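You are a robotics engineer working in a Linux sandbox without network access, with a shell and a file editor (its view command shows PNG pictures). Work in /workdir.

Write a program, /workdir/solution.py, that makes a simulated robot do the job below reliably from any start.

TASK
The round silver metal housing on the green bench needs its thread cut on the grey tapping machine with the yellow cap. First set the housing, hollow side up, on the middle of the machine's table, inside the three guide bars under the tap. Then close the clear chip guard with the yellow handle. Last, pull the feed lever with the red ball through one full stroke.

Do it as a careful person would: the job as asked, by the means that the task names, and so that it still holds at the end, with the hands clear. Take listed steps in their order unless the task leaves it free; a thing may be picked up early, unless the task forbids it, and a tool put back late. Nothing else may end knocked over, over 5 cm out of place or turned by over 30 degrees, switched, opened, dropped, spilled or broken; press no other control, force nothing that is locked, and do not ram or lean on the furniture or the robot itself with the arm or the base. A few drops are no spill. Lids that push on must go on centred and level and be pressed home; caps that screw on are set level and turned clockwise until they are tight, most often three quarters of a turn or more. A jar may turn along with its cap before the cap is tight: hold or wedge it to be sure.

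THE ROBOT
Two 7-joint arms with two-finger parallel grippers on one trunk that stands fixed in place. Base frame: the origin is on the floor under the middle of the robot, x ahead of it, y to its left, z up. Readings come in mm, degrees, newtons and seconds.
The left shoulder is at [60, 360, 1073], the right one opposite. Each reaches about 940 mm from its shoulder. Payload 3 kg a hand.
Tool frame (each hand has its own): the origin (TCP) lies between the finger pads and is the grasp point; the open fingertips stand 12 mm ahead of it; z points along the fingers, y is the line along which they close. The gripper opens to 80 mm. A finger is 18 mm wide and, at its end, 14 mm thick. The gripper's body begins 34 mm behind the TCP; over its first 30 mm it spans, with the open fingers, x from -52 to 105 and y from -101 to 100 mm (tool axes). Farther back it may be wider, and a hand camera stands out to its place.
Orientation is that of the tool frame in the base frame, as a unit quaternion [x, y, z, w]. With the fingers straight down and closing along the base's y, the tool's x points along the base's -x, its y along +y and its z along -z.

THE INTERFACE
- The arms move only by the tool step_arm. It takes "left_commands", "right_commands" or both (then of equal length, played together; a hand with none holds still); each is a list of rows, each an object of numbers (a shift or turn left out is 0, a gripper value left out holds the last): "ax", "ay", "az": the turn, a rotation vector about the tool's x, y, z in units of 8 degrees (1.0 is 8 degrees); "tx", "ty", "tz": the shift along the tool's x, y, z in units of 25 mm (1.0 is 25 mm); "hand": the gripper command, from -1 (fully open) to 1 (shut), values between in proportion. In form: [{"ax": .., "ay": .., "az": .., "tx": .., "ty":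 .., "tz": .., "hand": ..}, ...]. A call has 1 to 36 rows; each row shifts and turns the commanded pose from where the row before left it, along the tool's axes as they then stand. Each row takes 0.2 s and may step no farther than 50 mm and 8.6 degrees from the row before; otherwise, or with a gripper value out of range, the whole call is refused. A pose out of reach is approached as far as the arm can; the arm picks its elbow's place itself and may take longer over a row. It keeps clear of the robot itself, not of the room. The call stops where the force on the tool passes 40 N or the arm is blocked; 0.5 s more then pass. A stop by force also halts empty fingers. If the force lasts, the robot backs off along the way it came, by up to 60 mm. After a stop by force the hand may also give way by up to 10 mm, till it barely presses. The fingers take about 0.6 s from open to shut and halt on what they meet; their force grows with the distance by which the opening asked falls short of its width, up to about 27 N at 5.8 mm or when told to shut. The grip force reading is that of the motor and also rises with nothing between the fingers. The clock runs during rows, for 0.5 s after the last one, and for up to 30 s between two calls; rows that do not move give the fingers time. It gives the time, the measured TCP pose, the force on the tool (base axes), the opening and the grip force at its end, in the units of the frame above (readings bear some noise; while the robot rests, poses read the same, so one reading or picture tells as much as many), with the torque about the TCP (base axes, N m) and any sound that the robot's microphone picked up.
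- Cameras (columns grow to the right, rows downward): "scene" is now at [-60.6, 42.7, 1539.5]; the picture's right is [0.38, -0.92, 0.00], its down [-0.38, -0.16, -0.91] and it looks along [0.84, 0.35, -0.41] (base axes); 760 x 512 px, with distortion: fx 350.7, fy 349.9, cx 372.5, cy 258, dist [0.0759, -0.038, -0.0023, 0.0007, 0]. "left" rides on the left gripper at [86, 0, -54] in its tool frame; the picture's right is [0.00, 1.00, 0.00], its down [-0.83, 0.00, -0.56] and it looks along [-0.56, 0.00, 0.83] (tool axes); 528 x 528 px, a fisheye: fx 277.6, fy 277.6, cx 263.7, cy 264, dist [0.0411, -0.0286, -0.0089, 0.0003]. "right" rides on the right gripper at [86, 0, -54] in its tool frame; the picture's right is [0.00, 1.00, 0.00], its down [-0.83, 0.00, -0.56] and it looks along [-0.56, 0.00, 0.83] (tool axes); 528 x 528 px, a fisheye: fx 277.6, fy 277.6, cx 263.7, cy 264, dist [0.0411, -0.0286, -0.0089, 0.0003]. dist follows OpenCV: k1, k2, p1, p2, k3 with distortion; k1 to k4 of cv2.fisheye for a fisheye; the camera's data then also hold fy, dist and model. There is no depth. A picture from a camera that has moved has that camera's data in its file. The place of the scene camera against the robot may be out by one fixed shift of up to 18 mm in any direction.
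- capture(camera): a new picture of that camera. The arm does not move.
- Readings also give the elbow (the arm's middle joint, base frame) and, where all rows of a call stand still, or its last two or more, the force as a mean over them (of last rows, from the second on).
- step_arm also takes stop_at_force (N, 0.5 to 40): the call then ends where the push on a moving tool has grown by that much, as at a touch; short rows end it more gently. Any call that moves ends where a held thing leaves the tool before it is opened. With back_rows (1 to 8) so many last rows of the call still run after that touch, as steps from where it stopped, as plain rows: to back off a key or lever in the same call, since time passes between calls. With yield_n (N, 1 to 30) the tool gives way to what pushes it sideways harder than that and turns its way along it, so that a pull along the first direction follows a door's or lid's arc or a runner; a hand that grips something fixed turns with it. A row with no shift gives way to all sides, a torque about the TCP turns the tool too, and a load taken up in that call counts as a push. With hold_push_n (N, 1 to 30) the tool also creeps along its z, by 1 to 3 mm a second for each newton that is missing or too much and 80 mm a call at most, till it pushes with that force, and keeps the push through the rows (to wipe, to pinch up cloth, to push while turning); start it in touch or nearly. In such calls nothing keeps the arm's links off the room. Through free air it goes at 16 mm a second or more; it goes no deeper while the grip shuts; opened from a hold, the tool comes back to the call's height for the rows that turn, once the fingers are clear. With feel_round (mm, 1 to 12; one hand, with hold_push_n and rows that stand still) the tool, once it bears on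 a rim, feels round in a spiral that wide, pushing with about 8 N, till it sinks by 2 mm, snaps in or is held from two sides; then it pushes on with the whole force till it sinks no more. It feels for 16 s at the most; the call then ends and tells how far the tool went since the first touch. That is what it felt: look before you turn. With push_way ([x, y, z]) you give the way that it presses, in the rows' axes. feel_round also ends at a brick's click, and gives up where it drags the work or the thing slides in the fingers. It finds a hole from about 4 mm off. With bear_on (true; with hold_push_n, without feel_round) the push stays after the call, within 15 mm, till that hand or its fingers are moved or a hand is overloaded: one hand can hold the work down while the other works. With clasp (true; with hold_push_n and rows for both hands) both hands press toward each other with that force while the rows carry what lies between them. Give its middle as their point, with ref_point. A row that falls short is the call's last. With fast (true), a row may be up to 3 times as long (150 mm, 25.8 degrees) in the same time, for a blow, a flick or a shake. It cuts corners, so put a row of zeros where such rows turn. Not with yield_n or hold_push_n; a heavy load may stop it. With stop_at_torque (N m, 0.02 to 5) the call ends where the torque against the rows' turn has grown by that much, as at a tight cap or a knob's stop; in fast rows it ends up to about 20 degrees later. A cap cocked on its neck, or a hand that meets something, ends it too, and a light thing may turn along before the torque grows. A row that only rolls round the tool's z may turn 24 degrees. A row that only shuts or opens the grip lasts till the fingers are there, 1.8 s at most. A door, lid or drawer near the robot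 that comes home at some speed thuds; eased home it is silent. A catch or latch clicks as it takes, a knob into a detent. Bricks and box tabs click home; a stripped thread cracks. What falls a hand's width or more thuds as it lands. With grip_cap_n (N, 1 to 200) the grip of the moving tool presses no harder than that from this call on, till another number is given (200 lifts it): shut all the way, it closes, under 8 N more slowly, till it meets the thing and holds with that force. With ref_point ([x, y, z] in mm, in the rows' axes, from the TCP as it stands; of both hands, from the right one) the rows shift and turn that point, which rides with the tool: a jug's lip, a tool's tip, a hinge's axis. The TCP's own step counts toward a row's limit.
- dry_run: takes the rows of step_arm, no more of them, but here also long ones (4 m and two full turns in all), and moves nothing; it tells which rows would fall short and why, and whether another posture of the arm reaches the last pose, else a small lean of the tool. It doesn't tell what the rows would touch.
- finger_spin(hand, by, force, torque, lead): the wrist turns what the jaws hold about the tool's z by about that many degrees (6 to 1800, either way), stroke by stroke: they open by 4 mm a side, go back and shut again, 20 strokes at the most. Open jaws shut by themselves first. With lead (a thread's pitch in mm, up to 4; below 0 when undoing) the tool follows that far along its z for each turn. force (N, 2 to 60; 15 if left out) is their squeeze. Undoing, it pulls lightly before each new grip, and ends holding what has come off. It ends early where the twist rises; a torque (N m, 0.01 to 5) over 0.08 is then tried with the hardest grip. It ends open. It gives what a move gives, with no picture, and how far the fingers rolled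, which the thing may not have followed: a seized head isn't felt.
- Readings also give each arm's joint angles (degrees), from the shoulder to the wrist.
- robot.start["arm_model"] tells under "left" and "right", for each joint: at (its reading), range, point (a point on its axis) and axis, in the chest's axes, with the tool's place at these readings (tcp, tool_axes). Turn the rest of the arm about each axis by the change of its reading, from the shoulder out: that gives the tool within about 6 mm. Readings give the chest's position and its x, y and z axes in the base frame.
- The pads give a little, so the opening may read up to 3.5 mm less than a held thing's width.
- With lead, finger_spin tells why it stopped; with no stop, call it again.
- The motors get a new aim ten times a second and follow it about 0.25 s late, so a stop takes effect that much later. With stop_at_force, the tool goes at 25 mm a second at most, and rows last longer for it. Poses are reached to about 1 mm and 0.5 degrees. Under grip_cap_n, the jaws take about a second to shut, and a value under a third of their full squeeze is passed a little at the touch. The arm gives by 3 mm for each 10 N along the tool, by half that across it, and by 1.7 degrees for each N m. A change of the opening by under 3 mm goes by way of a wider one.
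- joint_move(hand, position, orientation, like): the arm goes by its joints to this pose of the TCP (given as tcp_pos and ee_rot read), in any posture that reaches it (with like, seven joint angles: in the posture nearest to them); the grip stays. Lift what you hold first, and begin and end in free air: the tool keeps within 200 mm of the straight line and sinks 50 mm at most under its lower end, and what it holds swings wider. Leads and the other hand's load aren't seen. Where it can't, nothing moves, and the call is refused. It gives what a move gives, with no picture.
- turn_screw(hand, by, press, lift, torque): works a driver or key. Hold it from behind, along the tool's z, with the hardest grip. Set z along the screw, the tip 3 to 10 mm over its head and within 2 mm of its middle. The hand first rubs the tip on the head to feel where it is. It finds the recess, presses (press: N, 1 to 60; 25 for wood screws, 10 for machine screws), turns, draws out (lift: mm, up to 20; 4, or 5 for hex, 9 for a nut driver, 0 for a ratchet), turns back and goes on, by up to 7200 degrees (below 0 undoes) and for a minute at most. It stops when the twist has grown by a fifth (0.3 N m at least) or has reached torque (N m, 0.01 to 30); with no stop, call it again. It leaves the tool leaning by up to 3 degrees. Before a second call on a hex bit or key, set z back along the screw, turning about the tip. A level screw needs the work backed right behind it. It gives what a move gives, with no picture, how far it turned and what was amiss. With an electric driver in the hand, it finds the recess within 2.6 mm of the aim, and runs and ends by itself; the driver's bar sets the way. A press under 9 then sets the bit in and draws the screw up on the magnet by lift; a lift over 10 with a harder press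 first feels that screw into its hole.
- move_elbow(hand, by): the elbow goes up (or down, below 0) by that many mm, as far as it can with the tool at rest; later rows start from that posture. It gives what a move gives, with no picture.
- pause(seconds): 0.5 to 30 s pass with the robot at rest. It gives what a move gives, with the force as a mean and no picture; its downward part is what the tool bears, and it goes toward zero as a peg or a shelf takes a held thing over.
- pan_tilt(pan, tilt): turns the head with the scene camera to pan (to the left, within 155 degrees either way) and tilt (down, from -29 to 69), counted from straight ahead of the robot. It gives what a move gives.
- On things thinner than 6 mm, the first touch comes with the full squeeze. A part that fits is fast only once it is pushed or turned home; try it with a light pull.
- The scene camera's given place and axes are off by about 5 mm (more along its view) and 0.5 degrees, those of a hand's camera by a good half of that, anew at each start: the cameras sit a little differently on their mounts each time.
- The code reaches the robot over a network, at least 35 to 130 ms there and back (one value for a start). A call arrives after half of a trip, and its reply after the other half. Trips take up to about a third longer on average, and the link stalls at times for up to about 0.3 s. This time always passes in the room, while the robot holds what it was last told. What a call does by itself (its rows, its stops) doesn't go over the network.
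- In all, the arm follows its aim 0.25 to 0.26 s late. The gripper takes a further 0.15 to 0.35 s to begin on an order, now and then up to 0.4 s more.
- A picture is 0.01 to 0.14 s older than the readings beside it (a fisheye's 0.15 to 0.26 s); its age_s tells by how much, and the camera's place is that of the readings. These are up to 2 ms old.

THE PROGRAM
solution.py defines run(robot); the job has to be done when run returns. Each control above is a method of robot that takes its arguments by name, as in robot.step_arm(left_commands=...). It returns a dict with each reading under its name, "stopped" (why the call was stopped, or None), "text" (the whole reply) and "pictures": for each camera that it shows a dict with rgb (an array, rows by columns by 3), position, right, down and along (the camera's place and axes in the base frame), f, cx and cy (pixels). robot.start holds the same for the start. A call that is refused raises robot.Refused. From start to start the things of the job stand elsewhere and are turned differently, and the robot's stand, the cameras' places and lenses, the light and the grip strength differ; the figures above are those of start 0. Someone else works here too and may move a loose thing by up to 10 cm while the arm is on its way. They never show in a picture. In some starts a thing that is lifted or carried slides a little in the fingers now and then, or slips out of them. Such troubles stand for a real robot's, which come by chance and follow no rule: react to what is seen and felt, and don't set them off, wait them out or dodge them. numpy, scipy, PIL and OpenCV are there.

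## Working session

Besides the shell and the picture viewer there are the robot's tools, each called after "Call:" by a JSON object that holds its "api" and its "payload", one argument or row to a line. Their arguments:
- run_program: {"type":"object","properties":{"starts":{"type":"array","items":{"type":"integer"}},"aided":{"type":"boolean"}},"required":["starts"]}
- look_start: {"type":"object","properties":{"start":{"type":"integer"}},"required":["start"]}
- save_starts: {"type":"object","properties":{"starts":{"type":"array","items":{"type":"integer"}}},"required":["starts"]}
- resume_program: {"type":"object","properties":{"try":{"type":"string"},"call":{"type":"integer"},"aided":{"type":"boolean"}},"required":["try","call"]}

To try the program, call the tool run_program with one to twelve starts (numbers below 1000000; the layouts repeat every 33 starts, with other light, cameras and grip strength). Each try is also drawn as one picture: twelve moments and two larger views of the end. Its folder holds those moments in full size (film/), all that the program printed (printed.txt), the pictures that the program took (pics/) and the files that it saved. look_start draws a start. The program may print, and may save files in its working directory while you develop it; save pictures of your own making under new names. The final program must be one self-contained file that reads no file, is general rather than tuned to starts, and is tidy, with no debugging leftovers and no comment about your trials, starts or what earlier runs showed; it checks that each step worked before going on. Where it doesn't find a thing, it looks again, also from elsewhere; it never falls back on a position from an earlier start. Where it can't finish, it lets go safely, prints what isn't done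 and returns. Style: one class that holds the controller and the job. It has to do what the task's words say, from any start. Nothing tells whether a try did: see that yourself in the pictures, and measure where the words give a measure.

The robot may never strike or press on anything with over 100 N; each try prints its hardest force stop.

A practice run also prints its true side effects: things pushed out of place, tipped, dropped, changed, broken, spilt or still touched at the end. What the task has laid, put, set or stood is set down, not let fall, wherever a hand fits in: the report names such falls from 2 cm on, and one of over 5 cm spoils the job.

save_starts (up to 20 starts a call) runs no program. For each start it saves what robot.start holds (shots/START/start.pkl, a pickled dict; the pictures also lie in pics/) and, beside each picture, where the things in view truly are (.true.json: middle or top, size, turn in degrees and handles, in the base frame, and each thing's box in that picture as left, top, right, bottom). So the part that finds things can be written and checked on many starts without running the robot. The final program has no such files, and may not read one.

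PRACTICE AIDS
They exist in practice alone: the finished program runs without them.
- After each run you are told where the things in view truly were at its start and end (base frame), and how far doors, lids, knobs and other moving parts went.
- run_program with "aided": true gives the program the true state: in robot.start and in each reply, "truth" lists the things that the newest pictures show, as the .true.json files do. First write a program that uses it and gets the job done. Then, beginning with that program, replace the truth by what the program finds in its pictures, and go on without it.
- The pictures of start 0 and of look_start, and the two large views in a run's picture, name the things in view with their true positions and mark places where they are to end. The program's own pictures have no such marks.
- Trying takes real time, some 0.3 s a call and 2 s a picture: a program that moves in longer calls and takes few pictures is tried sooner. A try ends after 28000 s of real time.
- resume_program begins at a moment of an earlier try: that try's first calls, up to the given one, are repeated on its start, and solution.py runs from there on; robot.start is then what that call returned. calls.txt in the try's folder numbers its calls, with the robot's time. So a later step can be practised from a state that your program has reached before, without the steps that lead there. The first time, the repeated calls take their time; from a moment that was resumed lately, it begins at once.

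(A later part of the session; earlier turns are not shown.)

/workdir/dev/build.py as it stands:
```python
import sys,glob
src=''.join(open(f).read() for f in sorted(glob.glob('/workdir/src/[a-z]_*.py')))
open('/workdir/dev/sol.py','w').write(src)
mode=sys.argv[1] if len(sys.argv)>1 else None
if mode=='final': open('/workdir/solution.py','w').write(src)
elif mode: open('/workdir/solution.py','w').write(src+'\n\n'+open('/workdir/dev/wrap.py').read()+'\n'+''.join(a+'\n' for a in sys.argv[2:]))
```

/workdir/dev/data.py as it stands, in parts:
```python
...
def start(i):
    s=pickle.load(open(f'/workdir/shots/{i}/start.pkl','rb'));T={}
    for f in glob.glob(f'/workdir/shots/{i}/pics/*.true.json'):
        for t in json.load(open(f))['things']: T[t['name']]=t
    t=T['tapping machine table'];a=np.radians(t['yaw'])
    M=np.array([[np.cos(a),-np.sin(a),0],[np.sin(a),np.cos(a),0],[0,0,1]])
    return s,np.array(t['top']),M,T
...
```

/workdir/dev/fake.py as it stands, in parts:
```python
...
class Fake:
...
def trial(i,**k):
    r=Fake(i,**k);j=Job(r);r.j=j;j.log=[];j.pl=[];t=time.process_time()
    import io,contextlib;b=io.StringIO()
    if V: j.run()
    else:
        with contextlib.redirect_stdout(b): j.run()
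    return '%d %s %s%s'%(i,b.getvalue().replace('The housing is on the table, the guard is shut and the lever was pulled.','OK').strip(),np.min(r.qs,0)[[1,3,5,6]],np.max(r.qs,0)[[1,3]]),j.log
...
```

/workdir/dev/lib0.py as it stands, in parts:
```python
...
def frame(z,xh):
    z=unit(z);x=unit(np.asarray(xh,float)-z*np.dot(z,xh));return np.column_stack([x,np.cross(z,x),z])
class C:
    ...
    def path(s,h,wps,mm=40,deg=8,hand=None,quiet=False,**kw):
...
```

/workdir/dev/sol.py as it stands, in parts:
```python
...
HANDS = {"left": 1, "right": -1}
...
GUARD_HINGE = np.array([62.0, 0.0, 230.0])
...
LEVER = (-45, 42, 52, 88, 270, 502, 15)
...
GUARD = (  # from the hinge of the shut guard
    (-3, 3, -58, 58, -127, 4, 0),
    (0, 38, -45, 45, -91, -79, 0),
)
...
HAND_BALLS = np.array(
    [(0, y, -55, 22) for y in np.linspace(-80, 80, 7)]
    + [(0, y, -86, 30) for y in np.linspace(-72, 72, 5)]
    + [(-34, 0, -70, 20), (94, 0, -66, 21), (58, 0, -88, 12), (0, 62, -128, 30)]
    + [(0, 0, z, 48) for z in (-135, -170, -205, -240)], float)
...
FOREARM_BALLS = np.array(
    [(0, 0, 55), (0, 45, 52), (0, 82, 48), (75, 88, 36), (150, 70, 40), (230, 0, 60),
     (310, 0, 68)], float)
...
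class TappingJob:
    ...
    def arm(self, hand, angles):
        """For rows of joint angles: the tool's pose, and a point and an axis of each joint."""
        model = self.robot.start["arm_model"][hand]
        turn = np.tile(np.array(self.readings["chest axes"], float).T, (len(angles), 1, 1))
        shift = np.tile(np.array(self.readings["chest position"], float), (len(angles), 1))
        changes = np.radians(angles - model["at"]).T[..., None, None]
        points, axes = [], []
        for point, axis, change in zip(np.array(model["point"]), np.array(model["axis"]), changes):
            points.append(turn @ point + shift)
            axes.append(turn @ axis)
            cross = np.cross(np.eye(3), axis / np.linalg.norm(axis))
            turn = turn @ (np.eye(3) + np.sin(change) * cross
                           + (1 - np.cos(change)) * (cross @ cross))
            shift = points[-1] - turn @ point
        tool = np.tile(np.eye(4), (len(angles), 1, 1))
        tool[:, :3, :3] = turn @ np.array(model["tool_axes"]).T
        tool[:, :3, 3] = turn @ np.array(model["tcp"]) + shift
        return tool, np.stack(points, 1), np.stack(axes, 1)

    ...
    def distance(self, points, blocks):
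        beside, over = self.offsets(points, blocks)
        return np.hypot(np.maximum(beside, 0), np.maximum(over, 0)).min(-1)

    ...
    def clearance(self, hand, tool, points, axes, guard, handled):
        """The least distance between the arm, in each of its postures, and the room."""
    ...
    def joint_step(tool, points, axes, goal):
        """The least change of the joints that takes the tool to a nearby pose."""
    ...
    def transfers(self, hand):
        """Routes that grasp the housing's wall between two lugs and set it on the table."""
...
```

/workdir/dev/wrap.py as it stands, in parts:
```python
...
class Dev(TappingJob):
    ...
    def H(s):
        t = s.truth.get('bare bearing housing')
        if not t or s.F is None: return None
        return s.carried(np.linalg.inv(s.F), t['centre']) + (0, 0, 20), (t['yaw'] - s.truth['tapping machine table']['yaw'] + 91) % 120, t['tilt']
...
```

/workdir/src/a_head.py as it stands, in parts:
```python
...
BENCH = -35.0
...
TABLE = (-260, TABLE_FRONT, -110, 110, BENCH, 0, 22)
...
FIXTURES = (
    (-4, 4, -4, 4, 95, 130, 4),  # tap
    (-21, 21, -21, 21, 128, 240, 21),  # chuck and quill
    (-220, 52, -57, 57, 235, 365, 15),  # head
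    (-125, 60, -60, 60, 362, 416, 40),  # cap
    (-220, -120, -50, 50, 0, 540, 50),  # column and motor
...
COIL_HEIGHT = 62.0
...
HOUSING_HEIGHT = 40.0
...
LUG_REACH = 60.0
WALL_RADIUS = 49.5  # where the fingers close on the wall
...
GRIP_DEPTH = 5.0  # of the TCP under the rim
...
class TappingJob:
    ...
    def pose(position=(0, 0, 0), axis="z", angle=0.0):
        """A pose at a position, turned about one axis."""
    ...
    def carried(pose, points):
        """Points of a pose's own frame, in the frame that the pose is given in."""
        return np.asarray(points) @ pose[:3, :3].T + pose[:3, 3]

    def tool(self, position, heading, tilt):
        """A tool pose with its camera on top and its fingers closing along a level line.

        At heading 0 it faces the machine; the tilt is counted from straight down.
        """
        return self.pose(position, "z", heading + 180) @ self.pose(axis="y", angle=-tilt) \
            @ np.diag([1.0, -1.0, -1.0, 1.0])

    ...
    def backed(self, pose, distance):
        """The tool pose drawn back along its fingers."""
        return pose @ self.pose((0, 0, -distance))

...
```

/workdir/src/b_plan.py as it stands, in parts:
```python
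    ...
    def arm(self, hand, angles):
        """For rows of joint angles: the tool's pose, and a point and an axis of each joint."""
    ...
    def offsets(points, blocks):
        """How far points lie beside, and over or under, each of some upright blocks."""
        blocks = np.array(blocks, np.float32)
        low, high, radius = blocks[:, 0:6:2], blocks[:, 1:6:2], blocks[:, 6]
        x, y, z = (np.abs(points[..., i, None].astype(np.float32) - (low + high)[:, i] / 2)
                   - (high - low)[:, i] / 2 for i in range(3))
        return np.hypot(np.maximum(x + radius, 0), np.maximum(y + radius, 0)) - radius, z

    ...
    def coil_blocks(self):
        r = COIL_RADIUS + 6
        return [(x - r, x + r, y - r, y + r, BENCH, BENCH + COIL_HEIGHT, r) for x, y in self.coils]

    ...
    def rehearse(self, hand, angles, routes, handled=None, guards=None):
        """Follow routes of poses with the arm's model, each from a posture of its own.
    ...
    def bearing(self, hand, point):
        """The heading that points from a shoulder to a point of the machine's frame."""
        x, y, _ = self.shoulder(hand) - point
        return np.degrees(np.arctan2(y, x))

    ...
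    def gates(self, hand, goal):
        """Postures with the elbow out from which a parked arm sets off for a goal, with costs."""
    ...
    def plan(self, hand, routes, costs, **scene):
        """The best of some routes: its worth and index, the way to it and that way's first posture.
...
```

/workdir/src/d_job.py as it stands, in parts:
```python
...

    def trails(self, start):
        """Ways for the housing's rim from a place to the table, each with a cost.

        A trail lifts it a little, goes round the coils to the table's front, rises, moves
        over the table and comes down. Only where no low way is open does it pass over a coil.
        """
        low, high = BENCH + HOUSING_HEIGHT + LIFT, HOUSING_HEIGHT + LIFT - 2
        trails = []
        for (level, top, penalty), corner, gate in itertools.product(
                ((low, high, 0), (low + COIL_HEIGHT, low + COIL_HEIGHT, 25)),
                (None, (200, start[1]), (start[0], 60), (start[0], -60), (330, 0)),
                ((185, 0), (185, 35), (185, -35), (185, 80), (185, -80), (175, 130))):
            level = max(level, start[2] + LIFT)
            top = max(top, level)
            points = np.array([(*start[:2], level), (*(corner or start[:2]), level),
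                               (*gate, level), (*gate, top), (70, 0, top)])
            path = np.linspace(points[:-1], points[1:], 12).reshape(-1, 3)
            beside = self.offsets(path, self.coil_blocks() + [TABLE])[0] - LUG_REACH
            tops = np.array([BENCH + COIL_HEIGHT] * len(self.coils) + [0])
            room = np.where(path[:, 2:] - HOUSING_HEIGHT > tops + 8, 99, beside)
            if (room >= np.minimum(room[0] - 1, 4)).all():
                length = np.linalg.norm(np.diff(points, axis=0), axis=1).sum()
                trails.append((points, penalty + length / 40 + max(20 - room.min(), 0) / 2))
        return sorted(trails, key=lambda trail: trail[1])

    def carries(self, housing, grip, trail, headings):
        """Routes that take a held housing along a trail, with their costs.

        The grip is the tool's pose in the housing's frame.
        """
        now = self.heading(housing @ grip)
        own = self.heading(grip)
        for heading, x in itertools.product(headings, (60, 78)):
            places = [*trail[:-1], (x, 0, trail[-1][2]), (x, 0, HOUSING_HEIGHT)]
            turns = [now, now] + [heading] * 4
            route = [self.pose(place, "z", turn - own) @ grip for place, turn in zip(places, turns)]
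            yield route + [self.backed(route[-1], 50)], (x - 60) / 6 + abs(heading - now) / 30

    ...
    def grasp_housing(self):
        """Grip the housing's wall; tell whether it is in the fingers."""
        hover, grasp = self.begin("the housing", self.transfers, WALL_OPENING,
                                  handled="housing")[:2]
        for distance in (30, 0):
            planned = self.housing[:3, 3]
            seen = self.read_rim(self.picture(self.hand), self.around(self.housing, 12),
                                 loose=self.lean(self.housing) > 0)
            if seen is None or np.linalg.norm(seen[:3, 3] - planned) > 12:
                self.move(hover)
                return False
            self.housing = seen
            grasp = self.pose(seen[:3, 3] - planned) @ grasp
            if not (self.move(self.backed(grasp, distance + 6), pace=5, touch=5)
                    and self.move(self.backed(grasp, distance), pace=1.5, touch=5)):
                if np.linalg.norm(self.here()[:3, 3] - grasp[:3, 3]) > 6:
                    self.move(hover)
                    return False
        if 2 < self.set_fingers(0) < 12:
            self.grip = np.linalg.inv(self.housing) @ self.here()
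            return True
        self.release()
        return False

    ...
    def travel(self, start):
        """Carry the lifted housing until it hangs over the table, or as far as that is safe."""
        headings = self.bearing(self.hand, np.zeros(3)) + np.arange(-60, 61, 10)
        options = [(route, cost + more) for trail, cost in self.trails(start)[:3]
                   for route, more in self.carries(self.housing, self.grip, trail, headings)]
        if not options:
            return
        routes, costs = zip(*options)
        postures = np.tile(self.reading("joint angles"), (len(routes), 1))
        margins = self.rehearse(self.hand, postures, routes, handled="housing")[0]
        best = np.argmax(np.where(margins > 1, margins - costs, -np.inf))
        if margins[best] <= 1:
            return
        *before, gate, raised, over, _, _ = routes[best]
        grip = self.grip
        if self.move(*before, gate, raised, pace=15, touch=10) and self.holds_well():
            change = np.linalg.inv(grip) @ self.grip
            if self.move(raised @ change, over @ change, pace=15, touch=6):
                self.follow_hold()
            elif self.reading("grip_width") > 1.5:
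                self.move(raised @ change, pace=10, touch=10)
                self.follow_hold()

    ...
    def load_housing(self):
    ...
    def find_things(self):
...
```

```bash
cd /workdir/dev; kill -- -$(cat /tmp/bash_jobs.1000/6377dbeafa7c/pid); cat > t_one.py <<'EOF'
import numpy as np, sys, time, fake, sol
i=int(sys.argv[1]);fake.V=2
r=fake.Fake(i);j=fake.Job(r);r.j=j;j.log=[];j.pl=[];j.machine=r.F;j.coils=r.coils
j.housing=j.pose((float(sys.argv[2]),float(sys.argv[3]),5))
for lug in map(float,sys.argv[5:]):
    j.lugs=lug;j.pl=[]
    routes,costs=zip(*j.transfers(sys.argv[4]));t=time.process_time()
    j.plan(sys.argv[4],routes,costs,handled='housing');print(lug,len(routes),j.pl,time.process_time()-t)
EOF
export OMP_NUM_THREADS=1 OPENBLAS_NUM_THREADS=1; python3 t_one.py 0 337 197 left 0 20 40 60 80 100 | cut -c1-150
```

```text
  margin [-7.]
    [340. 213. 300.] 107 [ -28.   62.   88.   83.  -87.   67. -131.]
    [320. 225. 300.] 139 [  -7.   65.   84.   47.  -75.   90. -150.]
    [320. 225. 230.] 114 [ -13.   68.   83.   60.  -77.   83. -144.]
    [320. 225. 160.] 108 [ -16.   72.   80.   66.  -79.   77. -141.]
    [320. 225.  90.] 102 [ -17.   77.   77.   68.  -82.   72. -139.]
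    [345. 230.  73.] 105 [ -15.   73.   71.   76.  -92.   68. -112.]
    [369. 234.  56.] 88 [  -9.   70.   66.   77. -100.   73.  -88.]
    [386. 237.  45.] 78 [  -3.   70.   62.   74. -104.   79.  -74.]
    [347. 245.   0.] 32 [  -1.   76.   59.   66. -106.   74.  -76.]
    [329. 231.  15.] 47 [  -6.   73.   60.   71. -106.   73.  -77.]
    [273. 186.  15.] 47 [ -16.   70.   60.   81. -107.   68.  -78.]
    [218. 142.  15.] 47 [ -25.   67.   59.   87. -109.   62.  -80.]
    [199. 127.  48.] 60 [ -29.   64.   61.   89. -107.   61.  -83.]
    [146.  87.  48.] 17 [ -35.   63.   60.   91. -107.   57.  -86.]
    [92. 47. 48.] -5 [ -41.   64.   60.   90. -107.   53.  -91.]
    [113.  41.  60.] -7 [ -43.   60.   61.   95. -107.   53.  -88.]
    [113.  41.  60.] -7 [ -43.   60.   61.   95. -107.   53.  -88.]
0.0 330 ['lX'] 7.146916163999999
  margin [-7.]
    [340. 155. 300.] 70 [ -40.   59.   93.   97.  -87.   67. -126.]
    [320.  71. 300.] 53 [ -47.   58.   99.   96.  -69.   84. -131.]
    [320.  71. 207.] 28 [ -48.   63.   92.  104.  -75.   76. -127.]
    [320.  71. 113.] 17 [ -47.   67.   84.  107.  -82.   69. -124.]
    [338. 130.  75.] 85 [-33.  66.  75.  99. -93.  70. -99.]
    [362. 209.  55.] 87 [ -9.  70.  66.  77. -99.  81. -76.]
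    [361. 248.  30.] 63 [   6.   77.   61.   55. -102.   86.  -71.]
    [335. 246.  15.] 47 [   6.   79.   60.   52. -103.   84.  -73.]
    [267. 187.  15.] 47 [ -13.   71.   60.   76. -106.   73.  -74.]
    [199. 127.  15.] 47 [ -28.   67.   59.   88. -110.   61.  -81.]
    [164. 101.  48.] 31 [ -34.   64.   61.   90. -108.   59.  -85.]
    [92. 47. 48.] -5 [ -41.   64.   60.   90. -108.   53.  -91.]
    [124.  38.  73.] -5 [ -44.   59.   63.   98. -106.   55.  -88.]
    [113.  41.  60.] -7 [ -43.   61.   62.   95. -107.   54.  -88.]
20.0 330 ['lX'] 6.167649999
  margin [-8.]
    [ 340. -124.  300.] 49 [ -85.   79.  122.  142.  -90.   87. -112.]
    [ 320. -109.  277.] 22 [ -77.   75.  117.  128.  -75.   94. -118.]
    [ 320. -109.  183.] 12 [ -79.   79.  107.  135.  -84.   87. -115.]
    [ 320. -109.   90.] 5 [ -79.   82.   95.  138.  -95.   81. -113.]
    [344. -18.  75.] -6 [ -67.   85.   89.  131. -106.   72. -120.]
    [368.  74.  60.] -7 [ -55.   89.   85.  121. -115.   61. -129.]
    [392. 165.  45.] 26 [ -42.   95.   83.  106. -120.   49. -143.]
    [386. 204.  -0.] 32 [ -35.   99.   81.   95. -122.   46. -145.]
    [354. 193.  15.] 47 [ -37.   96.   82.   97. -128.   53. -130.]
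    [291. 170.  15.] 47 [ -37.   94.   83.   96. -134.   68. -106.]
    [228. 147.  15.] 47 [ -32.   93.   85.   89. -134.   84.  -88.]
    [180. 129.  31.] 64 [ -27.   92.   88.   77. -132.   95.  -79.]
    [126.  89.  48.] 29 [ -34.   91.   88.   81. -132.   93.  -83.]
    [73. 49. 35.] -6 [ -40.   92.   87.   81. -133.   89.  -86.]
    [356.  28.  68.] -8 [ -61.   87.   87.  127. -111.   67. -124.]
40.0 330 ['lX'] 8.012683674000002
  margin [-8.]
    [ 340. -124.  300.] 49 [ -85.   79.  122.  142.  -90.   87. -112.]
    [ 320. -109.  277.] 22 [ -77.   75.  117.  128.  -75.   94. -118.]
    [ 320. -109.  183.] 12 [ -79.   79.  107.  135.  -84.   87. -115.]
    [ 320. -109.   90.] 5 [ -79.   82.   95.  138.  -95.   81. -113.]
    [344. -18.  75.] -6 [ -67.   85.   89.  131. -106.   72. -120.]
    [368.  74.  60.] -7 [ -55.   89.   85.  121. -115.   61. -129.]
    [392. 165.  45.] 26 [ -42.   95.   83.  106. -120.   49. -143.]
    [386. 204.  -0.] 32 [ -35.   99.   81.   95. -122.   46. -145.]
    [354. 193.  15.] 47 [ -37.   96.   82.   97. -128.   53. -130.]
    [291. 170.  15.] 47 [ -37.   94.   83.   96. -134.   68. -106.]
    [228. 147.  15.] 47 [ -32.   93.   85.   89. -134.   84.  -88.]
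    [180. 129.  31.] 64 [ -27.   92.   88.   77. -132.   95.  -79.]
    [126.  89.  48.] 29 [ -34.   91.   88.   81. -132.   93.  -83.]
    [73. 49. 35.] -6 [ -40.   92.   87.   81. -133.   89.  -86.]
    [356.  28.  68.] -8 [ -61.   87.   87.  127. -111.   67. -124.]
60.0 330 ['lX'] 6.403156113999998
80.0 330 ['l5/16'] 5.142208556
100.0 330 ['l5/16'] 5.721482111bash: kill: (-3643) - No such process
```

```bash
cd /workdir; python3 - <<'EOF'
import re
p='src/d_job.py';s=open(p).read()
old=s[s.index('    def carries(self'):s.index('        for distance in (30, 0):')]
new='''    def carries(self, housing, grip, whole):
        """Routes for a held housing, with their costs: to the table, or else only nearer to it.

        The grip is the tool's pose in the housing's frame, and whole lists the headings to
        end with on the table.
        """
'''
new='''    def carries(self, housing, grip, trail, headings=None):
        """Routes that take a held housing along a trail, with their costs.

        The grip is the tool's pose in the housing's frame. With headings to choose from, the
        routes end on the table; without, they end on the bench before it.
        """
        now, own = self.heading(housing @ grip), self.heading(grip)
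        gate, top = trail[2], trail[-1][2]
        if headings is not None:
            ends = [([trail[3], (x, 0, top), (x, 0, HOUSING_HEIGHT)], heading, (x - 60) / 6)
                    for heading, x in itertools.product(headings, (60, 78))]
        elif np.linalg.norm(gate - trail[0]) > 30 and self.room_at(gate).min() > 4:
            ends = [([gate, gate, (*gate[:2], BENCH + HOUSING_HEIGHT)], now + turn, 40)
                    for turn in (0, -30, 30)]
        else:
            ends = []
        for places, heading, cost in ends:
            route = [self.pose(place, "z", turn - own) @ grip
                     for place, turn in zip([*trail[:3], *places], [now] * 2 + [heading] * 4)]
            yield route + [self.backed(route[-1], 50)], cost + abs(heading - now) / 30

    def transfers(self, hand, whole):
        """Routes that grasp the housing's wall between two lugs and carry it.

        They take it the whole way to the table, or else to a handier place on the bench.
        """
        place = self.housing[:3, 3]
        headings = self.bearing(hand, np.zeros(3)) + np.arange(-45, 46, 22.5) if whole else None
        for (trail, cost), side, tilt, turn in itertools.product(
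                self.trails(place)[:1 if whole else 3], (1, -1),
                (36, 28, 41) if whole else (30, 15, 0), range(-70, 71, 14)):
            heading = self.bearing(hand, place) + turn
            from_lug = abs((heading + 90 * side - self.lugs + 60) % 120 - 60)
            if from_lug < 30:
                continue
            grip = self.tool((0, side * WALL_RADIUS, -GRIP_DEPTH), 0, tilt)
            turned = self.housing @ self.pose(axis="z", angle=heading)
            cost += abs(tilt - 34) / (2 if whole else 6) + max(42 - from_lug, 0) / 2
            for route, more in self.carries(turned, grip, trail, headings):
                yield [self.backed(turned @ grip, 60), turned @ grip] + route, cost + more

    def grasp_housing(self):
        """Grip the housing's wall; tell whether it is in the fingers."""
        def begin(whole):
            return self.begin("the housing", lambda hand: self.transfers(hand, whole),
                              WALL_OPENING, handled="housing")

        try:
            hover, grasp, *_ = begin(whole=True)
        except Unfinished:
            hover, grasp, *_ = begin(whole=False)
'''
s=s.replace(old,new)
s=s.replace('''            beside = self.offsets(path, self.coil_blocks() + [TABLE])[0] - LUG_REACH
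            tops = np.array([BENCH + COIL_HEIGHT] * len(self.coils) + [0])
            room = np.where(path[:, 2:] - HOUSING_HEIGHT > tops + 8, 99, beside)
''','''            tops = np.array([BENCH + COIL_HEIGHT] * len(self.coils) + [0])
            room = np.where(path[:, 2:] - HOUSING_HEIGHT > tops + 8, 99, self.room_at(path))
''')
s=s.replace('''    def trails(self, start):''','''    def room_at(self, places):
        """How far the housing, at some places, would stand from each coil and from the table."""
        return self.offsets(places, self.coil_blocks() + [TABLE])[0] - LUG_REACH

    def trails(self, start):''')
s=s.replace('''        headings = self.bearing(self.hand, np.zeros(3)) + np.arange(-60, 61, 10)
        options = [(route, cost + more) for trail, cost in self.trails(start)[:3]
                   for route, more in self.carries(self.housing, self.grip, trail, headings)]
''','''        headings = self.bearing(self.hand, np.zeros(3)) + np.arange(-60, 61, 10)
        options = [(route, cost + more) for trail, cost in self.trails(start)[:3]
                   for ends in (headings, None)
                   for route, more in self.carries(self.housing, self.grip, trail, ends)]
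''')
open(p,'w').write(s)
EOF
python3 dev/build.py; cd dev; cat > t_relay.py <<'EOF'
import numpy as np, sys, time, fake, sol
rng=np.random.default_rng(int(sys.argv[1]));N=int(sys.argv[2])
def lh(s):
    s.find_things();s.load_housing();print('OK')
for i in map(int,sys.argv[3:]):
    r=fake.Fake(i);j=fake.Job(r);j.coils=r.coils;H0=r.H[:2,3].copy()
    for k in range(N):
        while 1:
            a=rng.uniform(0,7);p=H0+rng.uniform(30,100)*np.array([np.cos(a),np.sin(a)])*(k>0)
            if p[0]<345 and j.offsets(np.array([*p,0]),j.coil_blocks()+[sol.TABLE])[0].min()>56 and j.offsets(np.array([*p,0]),sol.FIXTURES[-2:])[0].min()>65: break
        lug=rng.uniform(0,120) if k else None
        a,b=fake.trial(i,H=p,lug=lug)
        print(p.astype(int),lug and int(lug),a[:90].replace('setting the housing on the table, closing the guard, pulling the lever',''),' | '.join(b[1:-3] if 'OK' in a else b),flush=True)
EOF
export OMP_NUM_THREADS=1 OPENBLAS_NUM_THREADS=1; time (timeout 550 python3 t_relay.py 1 8 0 > f1.txt 2>&1 & timeout 550 python3 t_relay.py 2 8 2 > f2.txt 2>&1; wait); cat f1.txt f2.txt
```

```text
[337 197] None 0 OK [  10.   61.   27. -138.][ 69. 143.] @H l30/0 | H lX rX l5/21 rX | push l19/4
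[303 246] 99 0 Not done:  (the ho @table l28/0 | @H l30/0 | H lX rX lX rX | H l30/50 rX | H lX rX lX rX | H l28/47 rX | H lX rX lX rX | H l28/50 rX | H lX rX lX rX | H l15/46 rX | H lX rX lX rX | H l4/45 rX | H lX rX lX rX | H l15/46 rX | H lX rX lX rX | H l4/45 rX | H lX rX lX rX | H l15/46 rX | H lX rX lX rX | H l4/45 rX | H lX rX lX rX | H l15/46 rX | H lX rX lX rX | H l4/45 rX | H lX rX lX rX | H l15/46 rX | H lX rX lX rX | H l4/45 rX | H lX rX lX rX | H l15/46 rX
[270  62] None 2 OK [  15.   66.   48. -209.][ 95. 166.] @H r7/17 l28/0 | H lX rX lX rX | H lX r2/47 | H r2/16 lX | push r17/5
[300  42] 72 2 OK [  15.   73.  -27. -151.][ 90. 167.] @H r3/17 l28/0 | H lX r2/15 | push r9/0
[286  22] 6 2 OK [  16.  121.  -22. -162.][ 93. 165.] @H r5/11 | H r0/17 lX | push r15/3
[243 133] 67 2 OK [  15.   54.   27. -151.][ 83. 165.] @H r0/11 l24/3 | H lX rX lX r-4/23 | push r12/3
[300 114] 80 2 OK [  15.   59.   -9. -197.][ 99. 164.] @H rX l29/0 | H lX rX lX rX | H lX r7/53 | H r2/11 lX | push rX lX r15/12
[197  75] 116 2 OK [  16.  119.  -24. -123.][ 85. 162.] @H r12/8 | H r4/11 | push r21/5
[274   4] 22 2 OK [  16.  122.  -27. -146.][ 83. 165.] @H r7/5 | H r3/13 lX | push r-3/9 lX
[220 105] 106 2 OK [  15.  126.  -22. -155.][ 91. 164.] @H r3/8 | H r4/13 lX | push r15/3
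real	9m10.023s
user	13m0.880s
sys	0m13.794s
```

```bash
cd /workdir/dev; cat > t_map.py <<'EOF'
import numpy as np, sys, time, fake, sol, itertools
i=int(sys.argv[1]);hand=sys.argv[2]
r=fake.Fake(i);j=fake.Job(r);r.j=j;j.log=[];j.pl=[];j.machine=r.F;j.coils=r.coils;j.housing=j.pose((185,0,5))
starts,_=j.gates(hand,j.pose((200,0,0)))
print(starts.round())
H=np.arange(-90,91,15)
print('        ',H)
for k,q in enumerate(starts):
  for side,tilt,x in itertools.product((1,-1),(28,36,41),(60,78)):
    grip=j.tool((0,side*sol.WALL_RADIUS,-5),0,tilt);R=[]
    for h in H:
        R.append([j.pose(p,'z',h)@grip for p in ((185,0,53),(x,0,53),(x,0,40))]);R[-1].append(j.backed(R[-1][-1],50))
    R=np.array(R)
    _,q2=j.rehearse(hand,np.tile(q,(len(R),1)),np.array([[j.tool((300,0,120),j.bearing(hand,np.array([100,0,0])),30),a[0]] for a in R]))
    m=j.rehearse(hand,q2,R,handled='housing')[0]
    print(k,'%2d'%side,tilt,x,' '.join('%4d'%max(v,-99) if v>-20 else '   .' for v in m))
EOF
export OMP_NUM_THREADS=1 OPENBLAS_NUM_THREADS=1; python3 t_map.py 0 left
```

```text
[[ -86.   79.  123.  143.  -90.   87. -112.]
 [ -71.   58.  109.  125.  -85.   68. -116.]
 [ -86.   79.  123.  143.  -90.   87. -112.]]
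         [-90 -75 -60 -45 -30 -15   0  15  30  45  60  75  90]
0  1 28 60    .    .    .    .    .    .    .    .    .    .    .    .    .
0  1 28 78    .    .    .    .    .    .    .    .    .    .    .    .    .
0  1 36 60    .    .    .    .    .    .    .    .    .    .    .    .    .
0  1 36 78    .    .    .    .    .    .    .    .    .    .    .    .    .
0  1 41 60    .    .    .    .    .    .  -15    .    .    .    .    .    .
0  1 41 78    .    .    .    .    .    .  -14  -17    .    .    .    .    .
0 -1 28 60    .    .    .    .    .    .    .    .    .    .    .    .    .
0 -1 28 78    .    .    .    .    .    .    .    .    .    .    .    .    .
0 -1 36 60    .    .    .    .    .    .    .    .    .    .    .    .    .
0 -1 36 78    .    .    .    .    .    .    .    .    .    .    .    .    .
0 -1 41 60    .    .    .    .    .    .    .    .    .    .    .    .    .
0 -1 41 78    .    .    .    .    .    .    .    .    .  -14    .    .    .
1  1 28 60    .    .    .    .    .    .    .    .    .    .    .    .    .
1  1 28 78    .    .    .    .    .    .    .    .    .    .    .    .    .
1  1 36 60    .    .    .    .    .    .    .    .    .    .    .    .    .
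1  1 36 78    .    .    .    .    .    .    .    .    .    .    .    .    .
1  1 41 60    .    .    .    .    .    .    .    .    .    .    .    .    .
1  1 41 78    .    .    .    .    .    .  -13    .    .    .    .    .    .
1 -1 28 60    .    .    .    .    .    .    .    .    .    .    .    .    .
1 -1 28 78    .    .    .    .    .    .    .    .    .    .    .    .    .
1 -1 36 60    .    .    .    .    .    .    .    .    .    .    .    .    .
1 -1 36 78    .    .    .    .    .    .    .    .    .    .    .    .    .
1 -1 41 60    .    .    .    .    .    .    .    .    .    .    .    .    .
1 -1 41 78    .    .    .    .    .    .    .  -16  -13  -17    .    .    .
2  1 28 60    .    .    .    .    .    .    .    .    .    .    .    .    .
2  1 28 78    .    .    .    .    .    .    .    .    .    .    .    .    .
2  1 36 60    .    .    .    .    .    .    .    .    .    .    .    .    .
2  1 36 78    .    .    .    .    .    .    .    .    .    .    .    .    .
2  1 41 60    .    .    .    .    .    .  -15    .    .    .    .    .    .
2  1 41 78    .    .    .    .    .    .  -14  -17    .    .    .    .    .
2 -1 28 60    .    .    .    .    .    .    .    .    .    .    .    .    .
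2 -1 28 78    .    .    .    .    .    .    .    .    .    .    .    .    .
2 -1 36 60    .    .    .    .    .    .    .    .    .    .    .    .    .
2 -1 36 78    .    .    .    .    .    .    .    .    .    .    .    .    .
2 -1 41 60    .    .    .    .    .    .    .    .    .    .    .    .    .
2 -1 41 78    .    .    .    .    .    .    .    .    .  -14    .    .    .
```

```bash
cd /workdir/dev; cat > t_map2.py <<'EOF'
import numpy as np, sys, time, fake, sol, itertools
i=int(sys.argv[1]);hand=sys.argv[2]
r=fake.Fake(i);j=fake.Job(r);r.j=j;j.log=[];j.pl=[];j.machine=r.F;j.coils=r.coils;j.housing=j.pose((185,0,5))
print(j.coils)
starts,_=j.gates(hand,j.pose((200,0,0)))
for side,tilt,x,h in ((-1,36,70,-30),(1,36,70,-15)):
    grip=j.tool((0,side*sol.WALL_RADIUS,-5),0,tilt)
    R=[j.tool((300,0,120),j.bearing(hand,np.array([100,0,0])),30)]+[j.pose(p,'z',h)@grip for p in ((185,0,53),(x,0,53),(x,0,40))]
    j.why(hand,starts[1],R,handled='housing')
    q=j.rehearse(hand,starts[1:2],[R])[1];t,p,a=j.arm(hand,q);print(j.carried(np.linalg.inv(j.machine),p[0]))
EOF
python3 t_map2.py 0 left
```

```text
[array([ 344., -260.]), array([ 216., -260.])]
  margin [-59.]
    [335.  -0. 278.] 61 [ -71.   59.  107.  126.  -86.   67. -115.]
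    [330.  -0. 255.] 53 [ -71.   59.  104.  127.  -88.   65. -114.]
    [325.  -0. 233.] 46 [ -70.   60.  101.  127.  -90.   64. -113.]
    [320.  -0. 210.] 39 [ -69.   60.   98.  127.  -92.   63. -113.]
    [315.  -0. 187.] 33 [ -68.   61.   95.  127.  -94.   62. -112.]
    [310.  -0. 165.] 27 [ -67.   61.   92.  127.  -95.   60. -111.]
    [305.  -0. 142.] 21 [ -66.   62.   89.  127.  -97.   59. -110.]
    [300.  -0. 120.] 16 [ -65.   63.   86.  126.  -99.   59. -109.]
    [280.  -6. 110.] 11 [ -65.   63.   85.  125. -101.   58. -108.]
    [260. -12.  99.] 5 [ -66.   64.   83.  124. -104.   57. -107.]
    [240. -18.  89.] 0 [ -66.   64.   81.  123. -106.   56. -106.]
    [220. -24.  79.] -5 [ -66.   65.   79.  122. -108.   55. -104.]
    [200. -31.  69.] -10 [ -66.   66.   78.  120. -110.   55. -103.]
    [180. -37.  58.] -15 [ -66.   67.   76.  118. -112.   54. -102.]
    [160. -43.  48.] -20 [ -66.   68.   74.  116. -114.   54. -101.]
    [137. -43.  48.] -26 [ -65.   69.   74.  113. -114.   52. -104.]
    [114. -43.  48.] -32 [ -65.   70.   73.  109. -113.   51. -107.]
    [ 91. -43.  48.] -40 [ -64.   71.   73.  106. -112.   51. -110.]
    [ 68. -43.  48.] -49 [ -63.   73.   72.  102. -111.   50. -113.]
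    [ 45. -43.  48.] -57 [ -62.   74.   72.   97. -109.   49. -117.]
    [ 45. -43.  35.] -59 [ -61.   75.   71.   97. -111.   48. -116.]
    [ 45. -43.  35.] -59 [ -61.   75.   71.   97. -111.   48. -116.]
[[ 628. -512.  238.]
 [ 628. -512.  238.]
 [ 335. -597.  320.]
 [ 306. -524.  294.]
 [ 138. -188.  180.]
 [ 138. -188.  180.]
 [  96.  -72.  116.]]
  margin [-25.]
    [335.  -0. 278.] 61 [ -71.   59.  107.  126.  -86.   67. -115.]
    [330.  -0. 255.] 53 [ -71.   59.  104.  127.  -88.   65. -114.]
    [325.  -0. 233.] 46 [ -70.   60.  101.  127.  -90.   64. -113.]
    [320.  -0. 210.] 39 [ -69.   60.   98.  127.  -92.   63. -113.]
    [315.  -0. 187.] 33 [ -68.   61.   95.  127.  -94.   62. -112.]
    [310.  -0. 165.] 27 [ -67.   61.   92.  127.  -95.   60. -111.]
    [305.  -0. 142.] 21 [ -66.   62.   89.  127.  -97.   59. -110.]
    [300.  -0. 120.] 16 [ -65.   63.   86.  126.  -99.   59. -109.]
    [283.   8. 108.] 12 [ -62.   63.   84.  123. -102.   59. -104.]
    [266.  16.  96.] 9 [ -59.   63.   81.  120. -104.   61. -100.]
    [249.  24.  84.] 5 [ -56.   64.   79.  116. -106.   62.  -95.]
    [232.  32.  72.] 2 [ -53.   65.   76.  113. -107.   64.  -91.]
    [215.  40.  60.] 1 [ -49.   66.   74.  109. -109.   66.  -87.]
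    [198.  48.  48.] 3 [ -46.   67.   72.  104. -110.   67.  -84.]
    [175.  48.  48.] -4 [ -46.   68.   72.  101. -110.   66.  -87.]
    [152.  48.  48.] -10 [ -46.   69.   71.   98. -110.   65.  -89.]
    [129.  48.  48.] -16 [ -45.   70.   71.   95. -109.   64.  -92.]
    [106.  48.  48.] -21 [ -45.   72.   70.   91. -109.   63.  -95.]
    [83. 48. 48.] -25 [ -44.   73.   70.   87. -109.   62.  -98.]
    [83. 48. 35.] -25 [ -44.   74.   69.   86. -110.   61.  -97.]
    [83. 48. 35.] -25 [ -44.   74.   69.   86. -110.   61.  -97.]
[[ 628. -512.  238.]
 [ 628. -512.  238.]
 [ 324. -504.  325.]
 [ 318. -427.  296.]
 [ 187.  -70.  196.]
 [ 187.  -70.  196.]
 [ 140.   33.  116.]]
```

```bash
cd /workdir/dev; cat > t_map.py <<'EOF'
import numpy as np, sys, time, fake, sol, itertools
i=int(sys.argv[1]);hand=sys.argv[2]
r=fake.Fake(i);j=fake.Job(r);r.j=j;j.log=[];j.pl=[];j.machine=r.F;j.coils=r.coils;j.housing=j.pose((185,0,5))
sol.ELBOW_RISES=(-150,-70,10,100,190,250,300)
starts,_=j.gates(hand,j.pose((200,0,0)))
H=np.arange(-75,76,15)
print('   ',H)
for k,q in enumerate(starts):
  t,p,a=j.arm(hand,q[None]);print(q,'elbow',j.carried(np.linalg.inv(j.machine),p[0,3]),'tcp',j.carried(np.linalg.inv(j.machine),t[0,:3,3]))
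  for side in (1,-1):
   M=[]
   for tilt,x in itertools.product((28,36,41),(60,78)):
    grip=j.tool((0,side*sol.WALL_RADIUS,-5),0,tilt);R=[]
    for h in H:
        R.append([j.pose(p,'z',h)@grip for p in ((185,0,53),(x,0,53),(x,0,40))]);R[-1].append(j.backed(R[-1][-1],50))
    R=np.array(R)
    _,q2=j.rehearse(hand,np.tile(q,(len(R),1)),np.array([[j.tool((300,0,120),j.bearing(hand,np.array([100,0,0])),30),a[0]] for a in R]))
    M.append(j.rehearse(hand,q2,R,handled='housing')[0])
   print('%2d'%side,' '.join('%3d'%max(v,-99) if v>-20 else '  .' for v in np.max(M,0)))
EOF
export OMP_NUM_THREADS=1 OPENBLAS_NUM_THREADS=1; python3 t_map.py 0 left;python3 t_map.py 6 right; python3 t_map.py 2 right
```

```text
    [-75 -60 -45 -30 -15   0  15  30  45  60  75]
[ -86.   79.  123.  143.  -90.   87. -112.] elbow [ 354. -658.  340.] tcp [ 340. -130.  300.]
 1   .   .   .   .   . -14 -17   .   .   .   .
-1   .   .   .   .   .   .   .   . -14   .   .
[ -86.   79.  123.  143.  -90.   87. -112.] elbow [ 354. -658.  340.] tcp [ 340. -130.  300.]
 1   .   .   .   .   . -14 -17   .   .   .   .
-1   .   .   .   .   .   .   .   . -14   .   .
[ -86.   79.  123.  143.  -90.   87. -112.] elbow [ 354. -658.  340.] tcp [ 340. -130.  300.]
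 1   .   .   .   .   . -14 -17   .   .   .   .
-1   .   .   .   .   .   .   .   . -14   .   .
[ -86.   79.  123.  143.  -90.   87. -112.] elbow [ 354. -658.  340.] tcp [ 340. -130.  300.]
 1   .   .   .   .   . -14 -17   .   .   .   .
-1   .   .   .   .   .   .   .   . -14   .   .
[ -71.   58.  109.  125.  -85.   68. -116.] elbow [ 365. -555.  427.] tcp [340.   0. 300.]
 1   .   .   .   .   . -13   .   .   .   .   .
-1   .   .   .   .   .   . -16 -13 -17   .   .
[ -78.   43.  108.  126.  -74.   54. -118.] elbow [ 418. -554.  485.] tcp [340.  -0. 300.]
 1   .   .   . -18  -9 -16   .   .   .   .   .
-1   .   .   .   . -19  -4  -2 -14 -16   .   .
[ -81.   38.  108.  126.  -70.   50. -120.] elbow [ 439. -550.  502.] tcp [340.   0. 300.]
 1   .   .   .  -8 -10 -16   .   .   .   .   .
-1   .   .   .   . -10   3  -2 -14 -15   .   .
    [-75 -60 -45 -30 -15   0  15  30  45  60  75]
[ -49.   67.  103.  108.  -94.   75. -122.] elbow [338. 554. 377.] tcp [340.  -0. 300.]
 1   .   .  -2  -1   8  -5 -17   .   .   .   .
-1   .   .   .   .   .   3   7  -1 -15   .   .
[ -49.   67.  103.  108.  -94.   75. -122.] elbow [338. 554. 377.] tcp [340.  -0. 300.]
 1   .   .  -2  -1   8  -5 -17   .   .   .   .
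-1   .   .   .   .   .   3   7  -1 -15   .   .
[ -49.   67.  103.  108.  -94.   75. -122.] elbow [338. 554. 377.] tcp [340.  -0. 300.]
 1   .   .  -2  -1   8  -5 -17   .   .   .   .
-1   .   .   .   .   .   3   7  -1 -15   .   .
[ -49.   67.  103.  108.  -94.   75. -122.] elbow [338. 554. 377.] tcp [340.  -0. 300.]
 1   .   .  -2  -1   8  -5 -17   .   .   .   .
-1   .   .   .   .   .   3   7  -1 -15   .   .
[ -52.   55.   97.  108.  -84.   64. -122.] elbow [368. 562. 429.] tcp [340.   0. 300.]
 1   .   .  -2  -3   5   3  -6   .   .   .   .
-1   .   .   .   .   .   1   3   7  -6 -18   .
[ -53.   40.   89.  109.  -71.   52. -124.] elbow [414. 560. 480.] tcp [340.   0. 300.]
 1   .   .  -2  -3   4   3   0 -12   .   .   .
-1   .   .   .   .   .   0   1   7  -2  -8   .
[ -54.   37.   93.  114.  -69.   50. -123.] elbow [432. 561. 494.] tcp [400.  -0. 300.]
 1   .   .  -2  -3   4   3   0  -9   .   .   .
-1   .   .   .   .   .   0   1   7  -2  -6   .
    [-75 -60 -45 -30 -15   0  15  30  45  60  75]
[ -89.   88.  156.  141.  -69.  118. -108.] elbow [330. 405. 325.] tcp [340.   0. 440.]
 1   .   . -13   0   6   3   0   0 -13   . -14
-1   .   .   .   . -17   0   8   7  -2   4   4
[ -89.   88.  156.  141.  -69.  118. -108.] elbow [330. 405. 325.] tcp [340.   0. 440.]
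 1   .   . -13   0   6   3   0   0 -13   . -14
-1   .   .   .   . -17   0   8   7  -2   4   4
[ -89.   88.  156.  141.  -69.  118. -108.] elbow [330. 405. 325.] tcp [340.   0. 440.]
 1   .   . -13   0   6   3   0   0 -13   . -14
-1   .   .   .   . -17   0   8   7  -2   4   4
[ -89.   88.  156.  141.  -69.  117. -108.] elbow [332. 407. 327.] tcp [340.  -0. 440.]
 1   .   . -13   0   6   3   0   0 -13   . -14
-1   .   .   .   . -17   0   8   7  -2   4   4
[-107.   63.  127.  147.  -77.   67. -114.] elbow [401. 410. 428.] tcp [ 280. -130.  300.]
 1   .   .   . -17   2   3   0   0 -13   . -14
-1   .   .   .   .   .   .  -5   7  -2   8  21
[-118.   52.  132.  148.  -69.   56. -118.] elbow [456. 401. 475.] tcp [ 280. -130.  300.]
 1   .   .   .   .  -7   3   0   0 -13   . -14
-1   .   .   .   .   .   . -19   7  -2   8  12
[ -92.   41.  121.  136.  -69.   51. -117.] elbow [409. 292. 505.] tcp [ 340. -260.  300.]
 1   .   .   .   .  -5   3   0   0 -13   . -14
-1   .   .   .   .   .   . -16   7  -2   8  16
```

```bash
cd /workdir/dev; cat > t_map3.py <<'EOF'
import numpy as np, sys, time, fake, sol, itertools
from sol import *
i=int(sys.argv[1]);hand=sys.argv[2]
r=fake.Fake(i);j=fake.Job(r);r.j=j;j.log=[];j.pl=[];j.machine=r.F;j.coils=r.coils;j.housing=j.pose((185,0,5))
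def detail(q):
    tool,points,axes=j.arm(hand,q[None]);side=HANDS[hand]
    fingers = [(0, y * s, z, 11) for y, z in ((19, 2), (34, -22)) for s in (1, -1)]
    own = np.vstack([HAND_BALLS, fingers]) * (1, side, 1, 1)
    upward = axes[:, 4] * side
    forearm = (points[:, None, 5] + FOREARM_BALLS[:, 0, None] * upward[:, None]- FOREARM_BALLS[:, 1, None] * side * axes[:, None, 5])
    c = np.concatenate([forearm, own[:, :3] @ np.swapaxes(tool[:, :3, :3], 1, 2) + tool[:, None, :3, 3]], 1)
    c=j.carried(np.linalg.inv(j.machine), c)[0];radii = np.concatenate([FOREARM_BALLS[:, 2], own[:, 3]])
    out=[]
    for n,b in zip('tap chuck head cap column box oven cab lever table'.split(),list(FIXTURES)+[LEVER,TABLE]):
        d=j.distance(c,[b])-radii+(10 if n=='table' else 0);out.append((d.min(),n,d.argmin()))
    d=j.distance(j.carried(np.linalg.inv(j.pose(GUARD_HINGE,'y',-100)),c),GUARD)-radii;out.append((d.min(),'guard',d.argmin()))
    return ' '.join('%s#%d %.0f'%(n,k,d) for d,n,k in sorted(out)[:2])
low,high=np.array(r.start['arm_model'][hand]['range']).T
rng=np.random.default_rng(0)
for side,h in itertools.product((1,-1),(-60,-45,-30,-15,0,15,30)):
    best=[]
    for tilt,x in itertools.product((28,36,41),(60,78)):
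        G=j.machine@j.pose((x,0,53),'z',h)@j.tool((0,side*WALL_RADIUS,-5),0,tilt)
        q=np.array([-60,40,70,110,-70,60,-110.])+rng.uniform(-1,1,(60,7))*[60,50,80,10,50,20,50]
        for _ in range(25):
            t,p,a=j.arm(hand,q);q=np.clip(q+j.joint_step(t,p,a,np.tile(G,(len(q),1,1))),low+3,high-3)
        t,p,a=j.arm(hand,q);ok=(np.abs(t-G).max((1,2))<.1)&(q[:,1]>0)
        c=np.where(ok,j.clearance(hand,t,p,a,100,'housing'),-99);k=c.argmax();best.append((c[k],tilt,x,q[k],(p[k,3]-p[k,0])[2]))
    b=max(best,key=lambda b:b[0]);print(side,h,'%.0f'%b[0],b[1:4],'rise %.0f'%b[4],detail(b[3]))
EOF
python3 t_map3.py 0 left
```

```text
1 -60 9 (41, 78, array([ -32.,   47.,   30.,  100.,  -67.,    0., -146.])) rise 161 guard#25 9 oven#6 23
1 -45 -2 (41, 78, array([ -40.,   54.,   46.,   95.,  -98.,   21., -112.])) rise 139 guard#26 -2 oven#6 -2
1 -30 7 (41, 78, array([ -37.,   54.,   47.,   93., -101.,   33.,  -98.])) rise 138 guard#26 7 oven#6 12
1 -15 -7 (41, 78, array([ -41.,   65.,   62.,   90., -109.,   55.,  -90.])) rise 96 guard#0 -7 oven#6 -6
1 0 -11 (41, 78, array([ -40.,   78.,   74.,   83., -118.,   76.,  -85.])) rise 44 guard#0 -11 oven#6 -8
1 15 -10 (41, 60, array([ 18.,  56., -21.,  72., -32.,  43., -90.])) rise 115 guard#26 -10 chuck#20 4
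1 30 -20 (41, 78, array([ 10.,  59.,  -5.,  60., -42.,  62., -77.])) rise 93 guard#0 -20 chuck#20 -1
-1 -60 -20 (28, 78, array([ -41.,   53.,   40.,   92.,  -41.,   23., -181.])) rise 142 chuck#20 -20 box#25 -14
-1 -45 -14 (41, 78, array([ -30.,   46.,   20.,   96.,  -68.,    1., -132.])) rise 164 chuck#20 -14 oven#5 13
-1 -30 -1 (41, 78, array([-37.,  46.,  32.,  97., -95.,  18., -99.])) rise 171 chuck#20 -1 oven#5 7
-1 -15 -1 (41, 78, array([ -2.,  37.,  -7., 101., -74.,  12., -87.])) rise 201 guard#26 -1 chuck#20 14
-1 0 4 (41, 78, array([ -45.,   50.,   52.,  101., -100.,   53.,  -75.])) rise 164 guard#26 4 oven#6 10
-1 15 3 (41, 78, array([ -3.,  37.,   5., 100., -66.,  42., -69.])) rise 205 guard#0 3 chuck#20 42
-1 30 -6 (41, 78, array([ -2.,  39.,   7.,  94., -59.,  55., -63.])) rise 192 guard#0 -6 table#27 45
```

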